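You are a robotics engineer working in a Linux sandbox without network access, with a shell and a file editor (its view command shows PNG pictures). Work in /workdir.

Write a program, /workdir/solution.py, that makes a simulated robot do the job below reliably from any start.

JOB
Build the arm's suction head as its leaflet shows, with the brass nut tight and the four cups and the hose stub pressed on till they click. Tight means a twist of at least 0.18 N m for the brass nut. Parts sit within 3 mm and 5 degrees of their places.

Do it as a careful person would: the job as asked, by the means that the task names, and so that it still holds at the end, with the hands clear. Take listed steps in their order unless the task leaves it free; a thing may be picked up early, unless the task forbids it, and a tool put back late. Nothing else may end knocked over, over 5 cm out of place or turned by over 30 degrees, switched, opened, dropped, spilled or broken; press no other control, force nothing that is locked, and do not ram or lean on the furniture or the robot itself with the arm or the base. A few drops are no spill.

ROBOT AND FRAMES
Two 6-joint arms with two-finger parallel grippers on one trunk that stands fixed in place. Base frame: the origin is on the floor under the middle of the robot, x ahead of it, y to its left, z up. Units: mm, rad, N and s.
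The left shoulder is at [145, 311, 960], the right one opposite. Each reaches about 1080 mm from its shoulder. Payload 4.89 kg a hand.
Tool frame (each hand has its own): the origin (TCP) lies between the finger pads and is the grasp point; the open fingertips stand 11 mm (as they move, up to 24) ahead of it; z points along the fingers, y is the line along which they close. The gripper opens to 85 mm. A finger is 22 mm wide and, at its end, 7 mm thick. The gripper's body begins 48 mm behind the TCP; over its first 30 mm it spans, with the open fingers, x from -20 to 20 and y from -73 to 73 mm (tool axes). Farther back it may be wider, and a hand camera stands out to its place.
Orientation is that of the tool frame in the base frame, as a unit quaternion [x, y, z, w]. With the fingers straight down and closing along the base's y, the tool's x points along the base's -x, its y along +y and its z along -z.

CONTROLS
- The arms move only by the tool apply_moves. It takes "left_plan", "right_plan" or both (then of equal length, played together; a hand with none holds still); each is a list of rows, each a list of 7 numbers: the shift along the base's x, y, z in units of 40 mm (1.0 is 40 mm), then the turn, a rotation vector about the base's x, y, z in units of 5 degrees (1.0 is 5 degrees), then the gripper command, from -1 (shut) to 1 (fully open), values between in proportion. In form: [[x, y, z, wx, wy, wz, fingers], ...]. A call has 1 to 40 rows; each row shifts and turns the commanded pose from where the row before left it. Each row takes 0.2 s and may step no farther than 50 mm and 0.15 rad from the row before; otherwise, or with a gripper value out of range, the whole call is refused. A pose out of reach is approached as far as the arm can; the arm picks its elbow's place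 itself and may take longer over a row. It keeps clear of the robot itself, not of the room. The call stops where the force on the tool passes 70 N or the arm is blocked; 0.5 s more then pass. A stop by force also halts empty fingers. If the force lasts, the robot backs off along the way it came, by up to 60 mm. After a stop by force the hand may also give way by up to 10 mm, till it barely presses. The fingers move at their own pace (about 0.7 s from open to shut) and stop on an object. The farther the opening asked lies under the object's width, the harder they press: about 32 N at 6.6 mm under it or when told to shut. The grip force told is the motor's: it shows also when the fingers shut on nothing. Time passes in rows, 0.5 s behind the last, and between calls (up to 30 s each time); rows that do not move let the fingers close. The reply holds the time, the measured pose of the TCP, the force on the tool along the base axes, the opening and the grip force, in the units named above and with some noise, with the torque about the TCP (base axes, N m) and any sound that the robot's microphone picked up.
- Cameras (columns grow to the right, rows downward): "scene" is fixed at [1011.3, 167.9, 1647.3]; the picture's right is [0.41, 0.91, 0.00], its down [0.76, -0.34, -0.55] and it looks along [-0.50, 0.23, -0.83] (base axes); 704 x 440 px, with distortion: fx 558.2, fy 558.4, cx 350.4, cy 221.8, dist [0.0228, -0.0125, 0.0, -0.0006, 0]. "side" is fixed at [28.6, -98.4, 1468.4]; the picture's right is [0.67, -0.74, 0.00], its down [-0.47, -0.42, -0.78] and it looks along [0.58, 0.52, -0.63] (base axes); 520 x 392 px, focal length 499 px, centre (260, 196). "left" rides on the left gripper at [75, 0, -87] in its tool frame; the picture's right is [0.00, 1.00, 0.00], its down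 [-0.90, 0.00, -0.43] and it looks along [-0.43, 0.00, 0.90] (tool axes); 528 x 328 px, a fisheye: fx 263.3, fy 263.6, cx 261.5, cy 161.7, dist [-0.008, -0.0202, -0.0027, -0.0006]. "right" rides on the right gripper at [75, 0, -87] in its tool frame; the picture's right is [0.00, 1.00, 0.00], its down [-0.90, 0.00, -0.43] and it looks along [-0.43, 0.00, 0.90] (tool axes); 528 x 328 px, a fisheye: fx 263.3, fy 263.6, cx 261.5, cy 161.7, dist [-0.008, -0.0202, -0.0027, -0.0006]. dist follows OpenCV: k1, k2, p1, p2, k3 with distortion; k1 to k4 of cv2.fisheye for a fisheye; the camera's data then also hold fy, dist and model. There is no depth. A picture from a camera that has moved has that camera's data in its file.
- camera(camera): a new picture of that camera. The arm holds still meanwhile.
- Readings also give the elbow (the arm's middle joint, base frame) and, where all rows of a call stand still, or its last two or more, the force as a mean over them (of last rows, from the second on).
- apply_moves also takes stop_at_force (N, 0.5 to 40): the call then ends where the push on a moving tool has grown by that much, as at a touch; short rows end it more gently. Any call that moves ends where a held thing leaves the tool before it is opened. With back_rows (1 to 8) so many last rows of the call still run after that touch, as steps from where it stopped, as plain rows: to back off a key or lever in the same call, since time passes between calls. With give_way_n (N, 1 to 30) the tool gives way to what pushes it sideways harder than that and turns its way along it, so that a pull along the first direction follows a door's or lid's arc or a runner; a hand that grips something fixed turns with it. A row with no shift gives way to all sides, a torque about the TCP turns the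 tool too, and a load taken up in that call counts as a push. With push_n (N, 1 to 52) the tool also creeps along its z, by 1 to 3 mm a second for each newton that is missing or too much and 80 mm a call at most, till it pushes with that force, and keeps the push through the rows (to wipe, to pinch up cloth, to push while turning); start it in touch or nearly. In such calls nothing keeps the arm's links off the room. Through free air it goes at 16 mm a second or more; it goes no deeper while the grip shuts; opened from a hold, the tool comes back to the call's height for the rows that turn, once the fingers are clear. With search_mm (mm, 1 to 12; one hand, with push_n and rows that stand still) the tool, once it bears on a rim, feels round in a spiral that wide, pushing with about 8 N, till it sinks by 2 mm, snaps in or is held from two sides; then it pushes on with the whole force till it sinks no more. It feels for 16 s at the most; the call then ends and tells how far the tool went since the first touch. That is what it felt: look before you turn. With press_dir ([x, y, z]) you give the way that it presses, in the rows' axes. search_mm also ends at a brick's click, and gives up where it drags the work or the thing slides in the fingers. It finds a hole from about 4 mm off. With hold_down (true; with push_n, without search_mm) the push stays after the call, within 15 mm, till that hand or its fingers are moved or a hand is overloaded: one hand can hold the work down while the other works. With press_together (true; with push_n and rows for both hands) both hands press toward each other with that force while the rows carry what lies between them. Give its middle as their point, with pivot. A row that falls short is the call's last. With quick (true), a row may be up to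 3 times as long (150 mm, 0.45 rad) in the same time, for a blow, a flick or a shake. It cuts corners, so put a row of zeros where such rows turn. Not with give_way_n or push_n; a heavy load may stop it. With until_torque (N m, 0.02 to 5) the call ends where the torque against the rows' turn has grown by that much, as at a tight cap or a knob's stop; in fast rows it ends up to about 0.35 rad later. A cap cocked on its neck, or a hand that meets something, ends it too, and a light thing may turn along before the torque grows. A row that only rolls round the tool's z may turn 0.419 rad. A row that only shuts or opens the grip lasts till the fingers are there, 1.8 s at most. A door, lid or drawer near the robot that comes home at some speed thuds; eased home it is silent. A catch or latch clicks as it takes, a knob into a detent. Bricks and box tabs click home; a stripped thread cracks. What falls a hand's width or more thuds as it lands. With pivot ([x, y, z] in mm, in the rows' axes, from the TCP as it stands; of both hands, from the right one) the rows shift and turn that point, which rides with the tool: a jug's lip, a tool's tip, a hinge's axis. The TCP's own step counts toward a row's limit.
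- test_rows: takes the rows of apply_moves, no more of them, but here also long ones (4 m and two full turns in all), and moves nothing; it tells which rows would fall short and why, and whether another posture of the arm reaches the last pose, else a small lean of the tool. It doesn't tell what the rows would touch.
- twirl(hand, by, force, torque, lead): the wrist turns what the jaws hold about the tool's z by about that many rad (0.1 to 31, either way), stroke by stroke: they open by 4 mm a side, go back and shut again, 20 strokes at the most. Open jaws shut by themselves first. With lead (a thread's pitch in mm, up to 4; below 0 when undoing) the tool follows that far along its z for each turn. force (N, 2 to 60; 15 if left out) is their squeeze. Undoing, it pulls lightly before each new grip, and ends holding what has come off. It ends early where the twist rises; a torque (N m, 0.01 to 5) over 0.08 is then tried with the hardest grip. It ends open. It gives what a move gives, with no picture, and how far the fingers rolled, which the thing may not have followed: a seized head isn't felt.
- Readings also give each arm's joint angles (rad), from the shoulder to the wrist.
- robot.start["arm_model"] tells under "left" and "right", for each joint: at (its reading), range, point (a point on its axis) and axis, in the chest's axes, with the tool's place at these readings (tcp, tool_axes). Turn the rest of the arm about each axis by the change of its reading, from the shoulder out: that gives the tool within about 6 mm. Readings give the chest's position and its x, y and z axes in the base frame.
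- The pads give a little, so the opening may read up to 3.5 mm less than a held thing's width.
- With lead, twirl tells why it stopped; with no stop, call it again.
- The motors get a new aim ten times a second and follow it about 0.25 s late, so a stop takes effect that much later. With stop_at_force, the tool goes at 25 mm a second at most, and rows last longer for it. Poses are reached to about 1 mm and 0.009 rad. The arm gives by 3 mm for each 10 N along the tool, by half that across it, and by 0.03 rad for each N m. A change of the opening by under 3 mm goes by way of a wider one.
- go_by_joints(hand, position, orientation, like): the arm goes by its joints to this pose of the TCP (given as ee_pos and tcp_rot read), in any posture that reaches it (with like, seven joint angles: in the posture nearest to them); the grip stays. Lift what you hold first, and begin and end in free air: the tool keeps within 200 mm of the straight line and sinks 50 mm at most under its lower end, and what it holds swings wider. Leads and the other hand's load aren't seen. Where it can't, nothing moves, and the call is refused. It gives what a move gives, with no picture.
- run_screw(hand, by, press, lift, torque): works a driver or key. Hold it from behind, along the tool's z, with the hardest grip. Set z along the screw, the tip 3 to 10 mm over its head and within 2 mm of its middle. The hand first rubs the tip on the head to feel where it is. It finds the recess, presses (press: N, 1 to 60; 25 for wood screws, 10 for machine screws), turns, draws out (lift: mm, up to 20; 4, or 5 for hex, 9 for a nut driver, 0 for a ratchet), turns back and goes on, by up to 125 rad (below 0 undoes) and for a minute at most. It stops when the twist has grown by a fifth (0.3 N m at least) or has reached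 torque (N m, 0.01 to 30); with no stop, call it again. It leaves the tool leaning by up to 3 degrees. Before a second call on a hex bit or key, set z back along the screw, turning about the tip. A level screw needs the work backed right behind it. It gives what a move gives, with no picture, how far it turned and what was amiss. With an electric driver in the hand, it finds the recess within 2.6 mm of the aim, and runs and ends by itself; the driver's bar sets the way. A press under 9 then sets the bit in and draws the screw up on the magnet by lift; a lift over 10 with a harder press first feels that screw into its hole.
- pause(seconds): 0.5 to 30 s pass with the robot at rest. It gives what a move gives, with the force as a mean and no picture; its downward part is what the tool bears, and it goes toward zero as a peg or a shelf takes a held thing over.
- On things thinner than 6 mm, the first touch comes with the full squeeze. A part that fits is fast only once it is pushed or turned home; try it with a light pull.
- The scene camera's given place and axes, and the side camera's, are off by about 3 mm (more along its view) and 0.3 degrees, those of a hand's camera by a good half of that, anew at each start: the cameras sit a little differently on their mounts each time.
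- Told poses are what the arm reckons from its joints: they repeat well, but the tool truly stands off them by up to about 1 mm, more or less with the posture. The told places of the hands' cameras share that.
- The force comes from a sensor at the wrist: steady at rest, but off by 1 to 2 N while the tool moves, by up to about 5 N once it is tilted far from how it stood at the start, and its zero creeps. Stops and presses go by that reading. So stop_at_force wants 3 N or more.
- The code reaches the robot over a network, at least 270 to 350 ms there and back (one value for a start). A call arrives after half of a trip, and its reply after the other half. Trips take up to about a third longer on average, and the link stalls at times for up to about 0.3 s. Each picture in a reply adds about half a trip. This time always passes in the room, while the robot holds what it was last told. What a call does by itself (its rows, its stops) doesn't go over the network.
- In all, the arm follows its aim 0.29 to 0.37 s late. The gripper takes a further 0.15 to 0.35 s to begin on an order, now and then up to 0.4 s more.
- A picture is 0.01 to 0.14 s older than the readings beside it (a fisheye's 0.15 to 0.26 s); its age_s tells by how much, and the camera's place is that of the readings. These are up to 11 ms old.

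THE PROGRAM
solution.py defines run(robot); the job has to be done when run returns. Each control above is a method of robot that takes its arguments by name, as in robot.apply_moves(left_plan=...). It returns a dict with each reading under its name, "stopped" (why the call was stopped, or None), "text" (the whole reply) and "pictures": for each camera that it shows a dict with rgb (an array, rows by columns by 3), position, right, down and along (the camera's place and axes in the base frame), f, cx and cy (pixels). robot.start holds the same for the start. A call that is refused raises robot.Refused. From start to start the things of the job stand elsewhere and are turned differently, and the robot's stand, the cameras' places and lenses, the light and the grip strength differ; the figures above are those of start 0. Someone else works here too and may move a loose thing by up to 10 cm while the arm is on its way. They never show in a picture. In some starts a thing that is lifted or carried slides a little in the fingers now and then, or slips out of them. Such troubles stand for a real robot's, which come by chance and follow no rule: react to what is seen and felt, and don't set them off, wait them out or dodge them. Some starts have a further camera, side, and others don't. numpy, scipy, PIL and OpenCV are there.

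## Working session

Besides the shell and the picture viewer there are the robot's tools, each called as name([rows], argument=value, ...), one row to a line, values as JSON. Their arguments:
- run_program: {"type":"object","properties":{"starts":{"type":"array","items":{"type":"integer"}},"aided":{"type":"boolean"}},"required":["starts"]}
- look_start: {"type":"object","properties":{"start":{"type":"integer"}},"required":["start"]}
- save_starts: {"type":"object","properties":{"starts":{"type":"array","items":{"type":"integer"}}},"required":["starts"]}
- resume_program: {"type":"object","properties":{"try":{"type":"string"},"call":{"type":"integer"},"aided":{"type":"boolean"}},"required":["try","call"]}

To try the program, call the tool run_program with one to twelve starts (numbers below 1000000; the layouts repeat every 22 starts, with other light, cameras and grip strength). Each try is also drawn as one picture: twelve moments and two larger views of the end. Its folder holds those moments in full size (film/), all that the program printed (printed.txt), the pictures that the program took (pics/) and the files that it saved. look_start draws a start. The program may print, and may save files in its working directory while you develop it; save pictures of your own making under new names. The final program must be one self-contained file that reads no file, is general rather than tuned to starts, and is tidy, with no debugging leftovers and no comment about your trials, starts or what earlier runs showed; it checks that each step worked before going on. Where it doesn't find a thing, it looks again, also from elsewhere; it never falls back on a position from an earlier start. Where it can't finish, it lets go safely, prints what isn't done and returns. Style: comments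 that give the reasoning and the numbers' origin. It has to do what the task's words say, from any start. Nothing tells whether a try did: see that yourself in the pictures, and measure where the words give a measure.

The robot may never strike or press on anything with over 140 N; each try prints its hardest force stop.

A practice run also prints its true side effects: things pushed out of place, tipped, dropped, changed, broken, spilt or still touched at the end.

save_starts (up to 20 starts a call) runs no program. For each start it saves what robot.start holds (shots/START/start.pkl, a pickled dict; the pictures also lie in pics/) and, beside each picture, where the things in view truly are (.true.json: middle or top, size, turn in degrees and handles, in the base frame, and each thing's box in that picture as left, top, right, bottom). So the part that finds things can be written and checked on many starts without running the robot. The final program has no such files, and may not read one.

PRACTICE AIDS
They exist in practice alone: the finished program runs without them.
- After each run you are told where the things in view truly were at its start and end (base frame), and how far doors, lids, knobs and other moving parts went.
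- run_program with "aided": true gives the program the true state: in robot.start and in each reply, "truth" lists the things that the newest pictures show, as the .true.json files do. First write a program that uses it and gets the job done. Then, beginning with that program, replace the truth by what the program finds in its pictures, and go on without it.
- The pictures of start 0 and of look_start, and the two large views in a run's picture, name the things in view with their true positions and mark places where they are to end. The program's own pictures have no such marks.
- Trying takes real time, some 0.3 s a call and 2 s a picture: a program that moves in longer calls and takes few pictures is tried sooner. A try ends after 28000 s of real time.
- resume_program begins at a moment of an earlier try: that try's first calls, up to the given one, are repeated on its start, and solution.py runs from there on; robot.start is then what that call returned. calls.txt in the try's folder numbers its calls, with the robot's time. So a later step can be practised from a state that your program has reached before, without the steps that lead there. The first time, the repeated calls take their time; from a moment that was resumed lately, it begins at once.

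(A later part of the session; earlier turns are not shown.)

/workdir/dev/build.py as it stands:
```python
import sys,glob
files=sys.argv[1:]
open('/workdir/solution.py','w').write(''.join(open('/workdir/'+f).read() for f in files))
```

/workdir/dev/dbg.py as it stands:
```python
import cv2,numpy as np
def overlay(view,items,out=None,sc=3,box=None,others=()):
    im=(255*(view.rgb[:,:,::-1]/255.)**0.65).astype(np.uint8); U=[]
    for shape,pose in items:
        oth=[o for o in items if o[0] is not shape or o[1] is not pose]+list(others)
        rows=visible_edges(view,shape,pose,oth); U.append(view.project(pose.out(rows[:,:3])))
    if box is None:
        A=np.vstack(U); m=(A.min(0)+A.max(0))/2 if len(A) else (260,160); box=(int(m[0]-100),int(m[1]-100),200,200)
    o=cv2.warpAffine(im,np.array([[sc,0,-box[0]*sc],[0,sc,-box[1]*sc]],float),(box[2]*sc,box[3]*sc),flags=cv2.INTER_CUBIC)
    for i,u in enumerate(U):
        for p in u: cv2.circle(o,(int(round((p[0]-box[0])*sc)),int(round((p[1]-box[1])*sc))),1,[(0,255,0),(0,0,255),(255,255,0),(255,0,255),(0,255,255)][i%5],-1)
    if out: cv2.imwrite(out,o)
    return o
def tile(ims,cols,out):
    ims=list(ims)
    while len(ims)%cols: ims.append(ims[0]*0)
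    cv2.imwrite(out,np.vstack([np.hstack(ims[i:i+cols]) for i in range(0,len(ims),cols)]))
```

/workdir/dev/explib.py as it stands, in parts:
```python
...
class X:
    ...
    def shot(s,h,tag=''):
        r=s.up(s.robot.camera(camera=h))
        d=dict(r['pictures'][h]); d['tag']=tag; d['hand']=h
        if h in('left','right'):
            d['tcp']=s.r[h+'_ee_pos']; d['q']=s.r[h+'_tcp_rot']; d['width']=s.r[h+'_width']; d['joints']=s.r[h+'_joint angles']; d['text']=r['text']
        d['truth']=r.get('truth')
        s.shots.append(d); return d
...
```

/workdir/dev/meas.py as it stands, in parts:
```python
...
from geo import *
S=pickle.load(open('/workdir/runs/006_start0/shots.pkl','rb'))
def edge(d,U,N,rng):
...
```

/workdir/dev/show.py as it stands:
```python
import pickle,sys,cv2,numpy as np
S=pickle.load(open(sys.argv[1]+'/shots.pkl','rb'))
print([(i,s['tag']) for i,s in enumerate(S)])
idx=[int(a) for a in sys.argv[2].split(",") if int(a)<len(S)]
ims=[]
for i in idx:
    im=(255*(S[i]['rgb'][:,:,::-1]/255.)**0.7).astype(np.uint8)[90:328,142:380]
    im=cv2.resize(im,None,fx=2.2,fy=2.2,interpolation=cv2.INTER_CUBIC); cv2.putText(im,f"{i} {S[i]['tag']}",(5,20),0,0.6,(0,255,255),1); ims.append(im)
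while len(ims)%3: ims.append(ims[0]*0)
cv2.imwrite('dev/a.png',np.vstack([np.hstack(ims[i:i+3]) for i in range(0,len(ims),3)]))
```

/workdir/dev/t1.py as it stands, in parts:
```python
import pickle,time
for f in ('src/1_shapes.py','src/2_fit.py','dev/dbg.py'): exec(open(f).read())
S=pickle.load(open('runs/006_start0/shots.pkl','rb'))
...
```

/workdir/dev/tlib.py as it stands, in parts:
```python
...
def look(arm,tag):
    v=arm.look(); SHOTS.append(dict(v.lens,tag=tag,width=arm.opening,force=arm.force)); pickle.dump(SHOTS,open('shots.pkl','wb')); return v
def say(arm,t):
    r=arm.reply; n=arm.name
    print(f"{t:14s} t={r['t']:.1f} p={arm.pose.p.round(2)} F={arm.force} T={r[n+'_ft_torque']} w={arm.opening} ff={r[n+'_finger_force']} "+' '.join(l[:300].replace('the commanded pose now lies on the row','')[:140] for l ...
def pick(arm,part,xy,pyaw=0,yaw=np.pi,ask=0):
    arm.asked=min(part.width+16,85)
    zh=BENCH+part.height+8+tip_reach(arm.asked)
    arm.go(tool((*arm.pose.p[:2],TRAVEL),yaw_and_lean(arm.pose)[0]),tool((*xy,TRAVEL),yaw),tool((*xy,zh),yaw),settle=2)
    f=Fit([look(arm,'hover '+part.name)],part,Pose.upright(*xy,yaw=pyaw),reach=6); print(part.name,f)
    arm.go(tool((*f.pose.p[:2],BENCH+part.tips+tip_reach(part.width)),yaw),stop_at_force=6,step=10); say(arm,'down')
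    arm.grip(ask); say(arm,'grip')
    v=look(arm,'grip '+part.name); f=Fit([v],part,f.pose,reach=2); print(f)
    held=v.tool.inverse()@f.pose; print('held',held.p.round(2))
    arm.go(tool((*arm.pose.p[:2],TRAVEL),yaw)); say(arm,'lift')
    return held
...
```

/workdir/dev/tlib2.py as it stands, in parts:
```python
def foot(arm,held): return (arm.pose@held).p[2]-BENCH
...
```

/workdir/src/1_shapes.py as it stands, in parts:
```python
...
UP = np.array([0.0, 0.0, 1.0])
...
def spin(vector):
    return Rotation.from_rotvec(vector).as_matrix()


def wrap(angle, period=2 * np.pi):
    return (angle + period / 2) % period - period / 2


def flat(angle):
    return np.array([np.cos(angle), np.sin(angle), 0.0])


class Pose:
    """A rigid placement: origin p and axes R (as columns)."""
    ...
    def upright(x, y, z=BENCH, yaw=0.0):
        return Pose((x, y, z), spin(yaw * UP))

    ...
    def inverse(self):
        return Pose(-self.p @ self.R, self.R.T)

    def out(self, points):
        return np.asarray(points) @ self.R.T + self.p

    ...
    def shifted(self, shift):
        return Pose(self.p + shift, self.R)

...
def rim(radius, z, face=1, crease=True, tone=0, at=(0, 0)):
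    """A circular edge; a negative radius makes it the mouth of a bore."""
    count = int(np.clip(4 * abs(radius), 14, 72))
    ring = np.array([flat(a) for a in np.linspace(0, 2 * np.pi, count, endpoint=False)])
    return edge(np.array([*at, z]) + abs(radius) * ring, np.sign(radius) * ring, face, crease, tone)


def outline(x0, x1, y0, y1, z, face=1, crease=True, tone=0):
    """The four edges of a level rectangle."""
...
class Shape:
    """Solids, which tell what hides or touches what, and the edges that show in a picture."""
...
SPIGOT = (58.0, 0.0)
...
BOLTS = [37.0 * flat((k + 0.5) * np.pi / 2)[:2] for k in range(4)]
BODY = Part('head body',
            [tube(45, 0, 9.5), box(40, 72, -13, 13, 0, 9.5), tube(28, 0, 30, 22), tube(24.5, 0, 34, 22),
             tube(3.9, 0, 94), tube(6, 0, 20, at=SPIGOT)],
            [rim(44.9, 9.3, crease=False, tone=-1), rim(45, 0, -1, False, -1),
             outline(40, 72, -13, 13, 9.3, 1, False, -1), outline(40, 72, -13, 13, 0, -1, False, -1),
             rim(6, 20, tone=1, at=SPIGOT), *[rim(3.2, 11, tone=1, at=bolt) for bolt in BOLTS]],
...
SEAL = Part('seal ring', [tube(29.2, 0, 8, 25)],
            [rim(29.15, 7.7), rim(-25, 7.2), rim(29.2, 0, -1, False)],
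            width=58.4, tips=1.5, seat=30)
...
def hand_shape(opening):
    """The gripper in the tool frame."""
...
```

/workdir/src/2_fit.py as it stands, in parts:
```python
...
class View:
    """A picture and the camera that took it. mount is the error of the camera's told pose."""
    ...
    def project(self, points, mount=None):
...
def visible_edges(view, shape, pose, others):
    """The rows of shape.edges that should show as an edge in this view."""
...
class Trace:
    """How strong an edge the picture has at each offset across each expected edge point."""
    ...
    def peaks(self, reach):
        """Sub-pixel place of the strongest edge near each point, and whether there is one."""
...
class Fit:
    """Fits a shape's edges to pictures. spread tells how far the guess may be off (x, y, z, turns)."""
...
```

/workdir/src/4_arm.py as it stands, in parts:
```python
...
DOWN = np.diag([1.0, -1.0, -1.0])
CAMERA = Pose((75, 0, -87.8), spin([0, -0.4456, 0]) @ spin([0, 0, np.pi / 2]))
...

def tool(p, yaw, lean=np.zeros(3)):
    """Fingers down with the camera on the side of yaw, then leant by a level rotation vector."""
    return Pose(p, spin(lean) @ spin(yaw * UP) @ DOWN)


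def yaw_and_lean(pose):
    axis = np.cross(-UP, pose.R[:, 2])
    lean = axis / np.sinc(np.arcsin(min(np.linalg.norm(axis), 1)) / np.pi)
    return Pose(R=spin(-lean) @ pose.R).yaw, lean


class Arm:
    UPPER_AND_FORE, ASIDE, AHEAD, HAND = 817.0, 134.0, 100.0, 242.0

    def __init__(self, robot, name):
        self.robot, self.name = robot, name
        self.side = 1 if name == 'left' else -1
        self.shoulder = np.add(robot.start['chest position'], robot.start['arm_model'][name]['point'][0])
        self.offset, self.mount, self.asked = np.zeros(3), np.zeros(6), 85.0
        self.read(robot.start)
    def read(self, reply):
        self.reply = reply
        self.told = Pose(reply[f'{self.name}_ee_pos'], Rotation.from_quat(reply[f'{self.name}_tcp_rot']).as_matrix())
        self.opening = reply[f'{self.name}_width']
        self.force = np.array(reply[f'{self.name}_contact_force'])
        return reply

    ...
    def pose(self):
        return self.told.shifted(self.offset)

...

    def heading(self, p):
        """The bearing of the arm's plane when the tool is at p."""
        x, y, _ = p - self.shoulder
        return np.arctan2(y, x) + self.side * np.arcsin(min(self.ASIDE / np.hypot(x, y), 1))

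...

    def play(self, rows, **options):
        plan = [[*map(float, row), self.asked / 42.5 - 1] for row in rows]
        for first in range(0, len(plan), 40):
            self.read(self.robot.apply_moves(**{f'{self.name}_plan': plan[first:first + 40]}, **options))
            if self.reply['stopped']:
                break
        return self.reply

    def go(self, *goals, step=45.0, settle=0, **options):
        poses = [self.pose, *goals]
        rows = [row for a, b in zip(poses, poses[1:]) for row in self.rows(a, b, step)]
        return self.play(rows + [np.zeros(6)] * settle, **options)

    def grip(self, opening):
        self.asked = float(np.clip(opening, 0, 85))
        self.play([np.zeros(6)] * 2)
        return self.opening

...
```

View /workdir/dev/a.png

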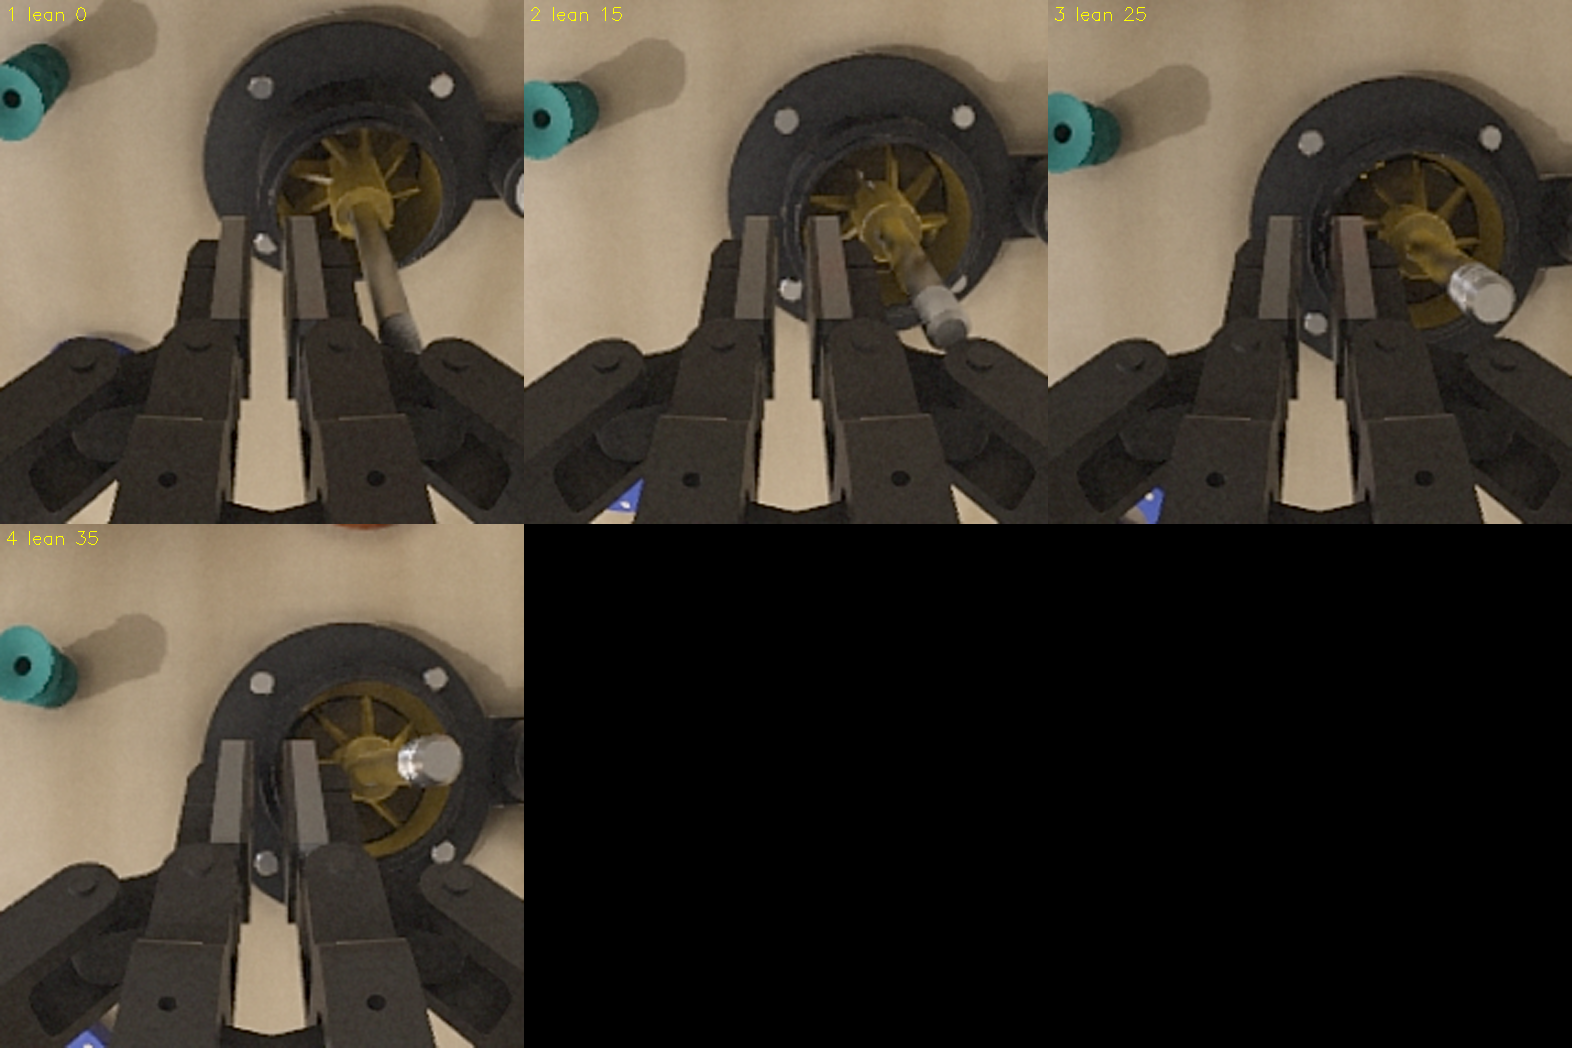

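```bash
cd /workdir; python - <<'E'
s=open('src/4_arm.py').read()
a=s.index('def tool('); b=s.index('class Arm')
s=s[:a]+'''def tool(p, yaw, lean=0.0):
    """Fingers down with the camera on the side of yaw, then leant so that the camera comes on top."""
    return Pose(p, spin(yaw * UP) @ spin([0, -lean, 0]) @ DOWN)


'''+s[b:]
a=s.index('    def heading('); b=s.index('    def play(')
s=s[:a]+'''    def posture(self, pose):
        """For a tool pose: the bearing of the arm's plane, the last joint's angle and the length to spare."""
        wrist = pose.out([0, 0, -self.HAND]) - self.shoulder
        heading = np.arctan2(wrist[1], wrist[0]) + self.side * np.arcsin(min(self.ASIDE / np.hypot(*wrist[:2]), 1))
        ahead = np.cross(pose.R[:, 2], flat(heading + np.pi / 2))
        ahead /= np.linalg.norm(ahead)
        forearm_end = wrist - self.AHEAD * ahead
        return (heading, np.arctan2(-ahead @ pose.R[:, 1], -ahead @ pose.R[:, 0]),
                self.UPPER_AND_FORE - np.hypot(forearm_end @ flat(heading), forearm_end[2]))

    def rows(self, start, goal, step):
        """A straight way, turning in the sense that keeps the last joint off its stops."""
        turn = sum(self.posture(goal)[:2]) - sum(self.posture(start)[:2])
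        turn += wrap(goal.yaw - start.yaw - turn)
        tip = Rotation.from_matrix(start.R.T @ spin(-turn * UP) @ goal.R).as_rotvec()
        count = int(np.ceil(max(np.linalg.norm(goal.p - start.p) / step,
                                np.hypot(turn, np.linalg.norm(tip)) / 0.14, 1)))
        axes = [spin(t * turn * UP) @ start.R @ spin(t * tip) for t in np.linspace(0, 1, count + 1)]
        return [[*(goal.p - start.p) / count / 40, *Rotation.from_matrix(b @ a.T).as_rotvec(degrees=True) / 5]
                for a, b in zip(axes, axes[1:])]

'''+s[b:]
open('src/4_arm.py','w').write(s)
t=open('dev/tlib.py').read().replace("yaw_and_lean(arm.pose)[0]","arm.pose.yaw"); open('dev/tlib.py','w').write(t)
for f in ('src/1_shapes.py','src/2_fit.py','src/4_arm.py'): exec(open('/workdir/'+f).read())
import pickle
class Rb: pass
r=Rb(); r.start=pickle.load(open('shots/0/start.pkl','rb'))
for n in ('left','right'):
    a=Arm(r,n); print(a.posture(a.pose),r.start[n+'_joint angles'])
a=Arm(r,'left')
S=pickle.load(open('/workdir/runs/006_start0/shots.pkl','rb'))
for d in S[:14]: print(np.round(a.posture(Pose(d['tcp'],Rotation.from_quat(d['q']).as_matrix())),3),d['joints'])
E
cat > dev/test4.py <<'E'
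def run(robot):
    arm=Arm(robot,'left'); arm.asked=57; arm.mount=np.array([-0.9956,-2.2265,-1.6042,-.0018,.0017,-.003])
    body=Pose.upright(525.25,447.3,yaw=np.radians(92.2)); lean=np.radians(30)
    arm.asked=62; arm.go(arm.pose.shifted(60*UP),settle=1); arm.asked=20
    ring=Pose.upright(414,453)
    def wall(ring,yaw,up):
        t=tool((0,0,0),yaw,lean)
        return t.shifted(ring.p+(2.5+up)*UP-3*flat(yaw)-26.7*flat(yaw+np.pi/2)-t.out([-11,0,24.3]))
    yaw=np.pi*0.75
    arm.go(wall(ring,yaw,60),wall(ring,yaw,18),settle=2); v=look(arm,'hover'); f=Fit([v],SEAL,ring); print(f); ring=f.pose
    arm.go(wall(ring,yaw,0),step=6,stop_at_force=4); say(arm,'down'); arm.grip(0); say(arm,'grip'); v=look(arm,'grip'); f=Fit([v],SEAL,ring); print(f)
    held=v.tool.inverse()@f.pose
    arm.go(wall(ring,yaw,110),wall(body,np.pi,110),wall(body,np.pi,42),settle=2); say(arm,'over'); v=look(arm,'over')
    h=Fit([v],SEAL,v.tool@held,spread=np.array([2,2,2,.1,.1,.01])); print('held',h,v.tool@held and (v.tool@held).p)
    b=Fit([v],BODY,body,others=[(SEAL,h.pose)]); print(b); held=v.tool.inverse()@h.pose
    d=b.pose.p-h.pose.p; d[2]=-3; print(d)
    arm.go(arm.pose.shifted(d)); 
    arm.go(arm.pose.shifted(-12*UP),step=3,stop_at_force=4); say(arm,'down'); print(foot(arm,held),(arm.pose@held).p); v=look(arm,'down')
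    print(Fit([v],SEAL,v.tool@held,spread=np.array([2,2,2,.1,.1,.01])))
    arm.grip(14); say(arm,'open'); arm.go(arm.pose.shifted(20*UP),settle=2); v=look(arm,'open'); f=Fit([v],SEAL,body@Pose((0,0,31)),spread=np.array([2,2,3,.1,.1,.01])); print(f)
    arm.go(arm.pose.shifted(60*UP),tool(body.p+125*UP,np.pi),settle=2); v=look(arm,'after'); f=Fit([v],SEAL,body@Pose((0,0,31)),spread=np.array([2,2,3,.1,.1,.01])); print(f)
E
python dev/build.py src/1_shapes.py src/2_fit.py src/4_arm.py dev/tlib.py dev/tlib2.py dev/test4.py
```

```text
(np.float64(0.6600198732481133), np.float64(-0.6620203649780083), np.float64(445.4663856501818)) [-0.66, -0.552, 0.0, 2.201, 1.651, 1.571, -0.661]
(np.float64(0.5194040867943805), np.float64(-0.5194040867943803), np.float64(181.09139178248097)) [0.52, 0.407, 0.0, 1.36, 1.766, 1.571, 0.518]
[ 2.99000e-01 -2.93000e-01  3.72089e+02] [-0.3, 0.3, 0.0, 1.991, 2.299, 1.574, -0.293]
[ 3.54000e-01 -3.56000e-01  4.45811e+02] [-0.354, 0.161, 0.0, 2.201, 2.36, 1.567, -0.354]
[ 3.50000e-01 -1.13200e+00  4.46364e+02] [-0.351, 0.159, 0.0, 2.203, 2.365, 1.573, -1.133]
[ 3.50000e-01 -1.92100e+00  4.46252e+02] [-0.351, 0.159, 0.0, 2.204, 2.365, 1.573, -1.922]
[3.51000e-01 4.35000e-01 4.46249e+02] [-0.351, 0.159, 0.0, 2.203, 2.363, 1.573, 0.435]
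[3.51000e-01 1.22300e+00 4.46059e+02] [-0.351, 0.161, 0.0, 2.203, 2.361, 1.573, 1.222]
[  0.245  -0.245 205.003] [-0.246, 0.744, 0.0, 1.45, 2.194, 1.567, -0.244]
[ 2.74000e-01 -2.72000e-01  2.82731e+02] [-0.274, 0.618, 0.0, 1.719, 2.339, 1.567, -0.274]
[ 2.73000e-01 -2.81000e-01  2.83238e+02] [-0.272, 0.672, 0.0, 1.721, 2.388, 1.574, -0.281]
[  0.22   -0.22  115.796] [-0.22, 0.939, 0.0, 1.08, 2.018, 1.576, -0.22]
[  0.242  -0.242 193.709] [-0.243, 0.787, 0.0, 1.407, 2.199, 1.574, -0.243]
[  0.245  -0.245 195.539] [-0.244, 0.833, 0.0, 1.414, 2.244, 1.567, -0.244]
[ 1.12000e-01 -1.10000e-01  1.19808e+02] [-0.113, 0.929, 0.0, 1.098, 2.026, 1.571, -0.112]
[ 1.22000e-01 -1.20000e-01  1.96903e+02] [-0.122, 0.796, 0.0, 1.421, 2.213, 1.571, -0.12]
```

resume_program(try="010_start0", call=65)

```text
start 0: the program ran to its end; ended at 134 s after 16 calls; force stops 0; side effects: none; picture: runs/019_start0/film.png
truly, at the start (base frame, mm): head body middle [522.0, 460.0, 787.0], turned 92.0 degrees; impeller middle [703.0, 461.0, 754.0], turned 33.0 degrees; pleated filter middle [791.0, 464.0, 752.0], turned -141.0 degrees; seal ring middle [413.0, 452.0, 744.0], turned 1.0 degrees; filter cover middle [685.0, 586.0, 754.0], turned 51.0 degrees; nozzle cross middle [316.0, 596.0, 750.0], turned -95.0 degrees; light ring middle [629.0, 352.0, 745.0], turned 165.0 degrees; brass nut middle [787.0, 375.0, 747.0], turned 80.0 degrees; suction cup middle [495.0, 351.0, 754.0], turned 9.0 degrees; suction cup middle [324.0, 381.0, 754.0], turned -80.0 degrees; suction cup middle [758.0, 593.0, 754.0], turned -58.0 degrees; suction cup middle [576.0, 577.0, 754.0], turned -73.0 degrees; hose stub middle [796.0, 663.0, 764.0], turned -29.0 degrees
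truly, at the end (base frame, mm): head body middle [523.0, 461.0, 787.0], turned 92.0 degrees; impeller middle [524.0, 447.0, 764.0], turned 21.0 degrees; pleated filter middle [791.0, 464.0, 752.0], turned -141.0 degrees; seal ring middle [523.0, 447.0, 774.0], turned 45.0 degrees; filter cover middle [685.0, 586.0, 754.0], turned 51.0 degrees; nozzle cross middle [316.0, 596.0, 750.0], turned -95.0 degrees; light ring middle [629.0, 352.0, 745.0], turned 165.0 degrees; brass nut middle [787.0, 375.0, 747.0], turned 80.0 degrees; suction cup middle [495.0, 351.0, 754.0], turned 9.0 degrees; suction cup middle [324.0, 381.0, 754.0], turned -80.0 degrees; suction cup middle [758.0, 593.0, 754.0], turned -58.0 degrees; suction cup middle [576.0, 577.0, 754.0], turned -73.0 degrees; hose stub middle [522.0, 505.0, 774.0], turned -117.0 degrees; yellow heat sink middle [862.0, 448.0, 748.0], turned 0.0 degrees; red heat sink middle [862.0, 520.0, 748.0], turned 0.0 degrees; purple heat sink middle [862.0, 592.0, 748.0], turned 0.0 degrees
[414.69 453.47 740.  ] yaw 0.0 tilt 0.0 share 0.87/98 err [0.11 0.12 0.  ]
down           t=116.4 p=[437.65 469.63 769.8 ] F=[ 0.1 -1.3  0.7] T=[0.15, -0.01, 0.01] w=19.9 ff=0.0 
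grip           t=118.2 p=[437.55 469.43 769.5 ] F=[-0.3 -0.8  0.7] T=[0.1, -0.08, -0.01] w=4.3 ff=28.9 
[414.7  453.16 740.  ] yaw 0.1 tilt 0.0 share 0.66/62 err [0.15 0.15 0.  ]
over           t=122.3 p=[531.3  473.67 811.31] F=[-0.1 -1.3  1.3] T=[0.2, -0.13, -0.09] w=4.0 ff=29.1 
held [526.79 446.78 782.25] yaw 45.3 tilt 2.1 share 0.82/60 err [0.47 0.39 1.22] [526.38765173 445.83634632 782.02993236]
[524.73 447.14 740.  ] yaw 91.8 tilt 0.0 share 0.70/79 err [0.14 0.17 0.  ]
[-2.05646812  0.36544441 -3.        ]
down           t=125.8 p=[528.97 473.48 803.25] F=[-0.1 -1.1  1.8] T=[0.23, -0.13, -0.1] w=4.0 ff=28.9 stopped in row 4 (left hand): the force on the tool changed by as much as was asked; 's line, as far along as the tool got
34.14953951642872 [524.52567657 446.98939919 774.14953952]
[524.43 446.77 774.13] yaw 45.3 tilt 2.6 share 0.85/61 err [0.46 0.42 1.28]
open           t=128.1 p=[528.89 473.24 803.55] F=[ 0.  -1.4  1.3] T=[0.21, -0.09, -0.09] w=13.9 ff=0.0 
[524.67 447.18 772.03] yaw 92.2 tilt 0.7 share 0.97/91 err [0.36 0.29 1.05]
[524.7  446.65 771.44] yaw 92.2 tilt 0.3 share 0.79/152 err [0.42 0.15 0.8 ]
```

```bash
cd /workdir; d=$(ls -d runs/* | tail -1); python dev/show.py $d 0,1,2,3,4,5,6
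```

```text
[(0, 'hover'), (1, 'grip'), (2, 'over'), (3, 'down'), (4, 'open'), (5, 'after')]
```

View /workdir/dev/a.png

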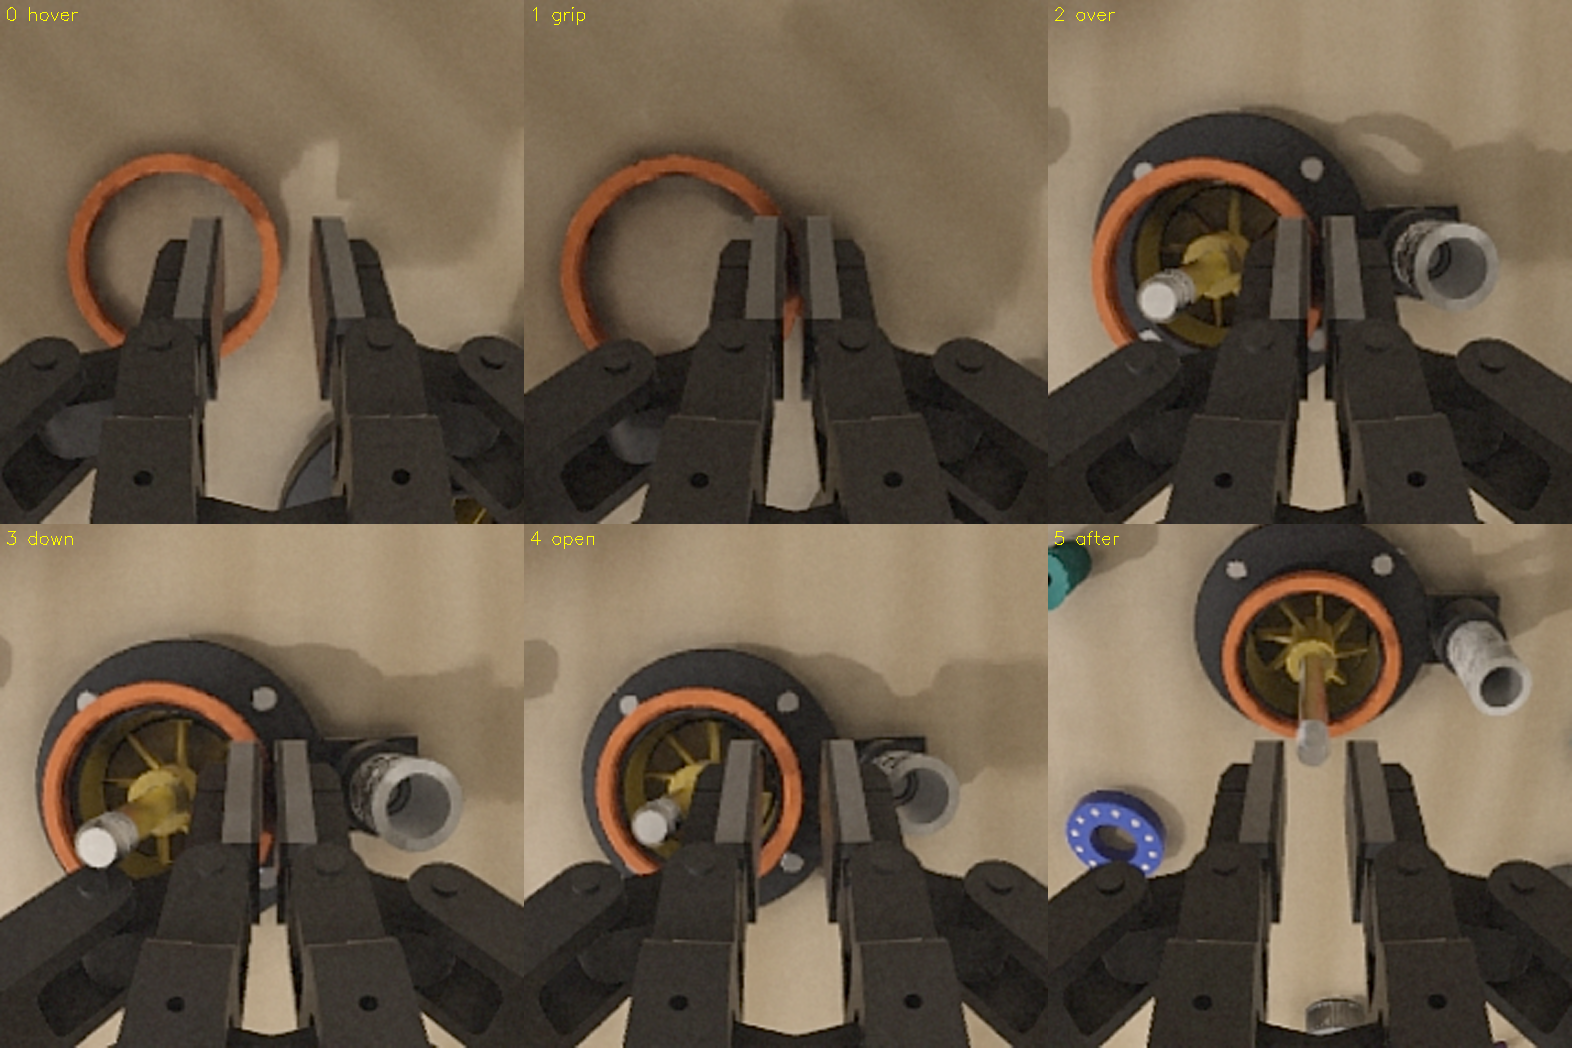

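```bash
cd /workdir; cat > dev/t2.py <<'E'
import pickle,time
for f in ('src/1_shapes.py','src/2_fit.py','src/4_arm.py','dev/dbg.py'): exec(open(f).read())
S=pickle.load(open('runs/006_start0/shots.pkl','rb'))[:6]+pickle.load(open('runs/009_start0/shots.pkl','rb'))[:7]
V=[]
for d in S:
    v=View(d); v.hidden_by=[(hand_shape(85),v.told@CAMERA.inverse())]; V.append(v)
g=Pose.upright(524.9,446.5,yaw=np.radians(92))
f=Fit(V,BODY,g,calibrate=True); print(f,f.mount.round(4))
groups=dict(top=rim(44.9, 9.3, crease=False, tone=-1),bot=rim(45, 0, -1, False, -1),spig=rim(6, 20, tone=1, at=SPIGOT),bolt=np.vstack([rim(3.2, 11, tone=1, at=b) for b in BOLTS]),
  ltop=outline(40, 72, -13, 13, 9.3, 1, False, -1),lbot=outline(40, 72, -13, 13, 0, -1, False, -1),tip=rim(3.9,94,tone=0))
for n,e in groups.items():
    A=[];b=[]
    for v in V:
        rows=visible_edges(v,Shape(BODY.solids,[e]),f.pose,[])
        if not len(rows): continue
        t=Trace(v,rows,f.pose,2.0); at,ok=t.peaks(2.0)
        r=np.sum((at-t.pixels)*t.normals,1)
        P=f.pose.out(rows[:,:3])
        dz=np.sum((v.project(P+UP*.1)-t.pixels)*t.normals,1)*10
        dr=np.sum((v.project(f.pose.out(rows[:,:3]+.1*rows[:,3:6]))-t.pixels)*t.normals,1)*10
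        A.append(np.c_[dr,dz][ok]); b.append(r[ok])
    A=np.vstack(A);b=np.concatenate(b); w=np.ones(len(b))
    for i in range(5):
        x=np.linalg.lstsq(A*w[:,None],b*w,rcond=None)[0]; w=1/np.sqrt(1+((b-A@x)/.3)**2)
    print(n,len(b),'dr,dz',x.round(2),'mad',np.median(abs(b-A@x)).round(2), 'before',np.median(abs(b)).round(2))
ims=[overlay(V[i],[(BODY,f.pose)],sc=4,box=None) for i in (8,10,11,12)]
tile([im[100:700,50:750] for im in ims],2,'dev/a.png')
E
python dev/t2.py
```

```text
[524.88 446.45 740.  ] yaw 92.2 tilt 0.0 share 0.85/1881 err [0.04 0.04 0.  ] [-8.9390e-01 -2.1793e+00 -1.4820e+00 -1.5000e-03  1.3000e-03 -2.8000e-03]
top 600 dr,dz [ 0.01 -0.24] mad 0.13 before 0.15
bot 35 dr,dz [-1.65 -7.  ] mad 0.19 before 0.4
spig 281 dr,dz [-0.03 -0.49] mad 0.18 before 0.23
bolt 620 dr,dz [0.07 0.92] mad 0.21 before 0.3
ltop 289 dr,dz [ 1.01 -1.25] mad 0.21 before 0.8
lbot 53 dr,dz [-1.97 -8.15] mad 0.66 before 0.79
tip 191 dr,dz [-0.2  -0.72] mad 0.69 before 0.95
```

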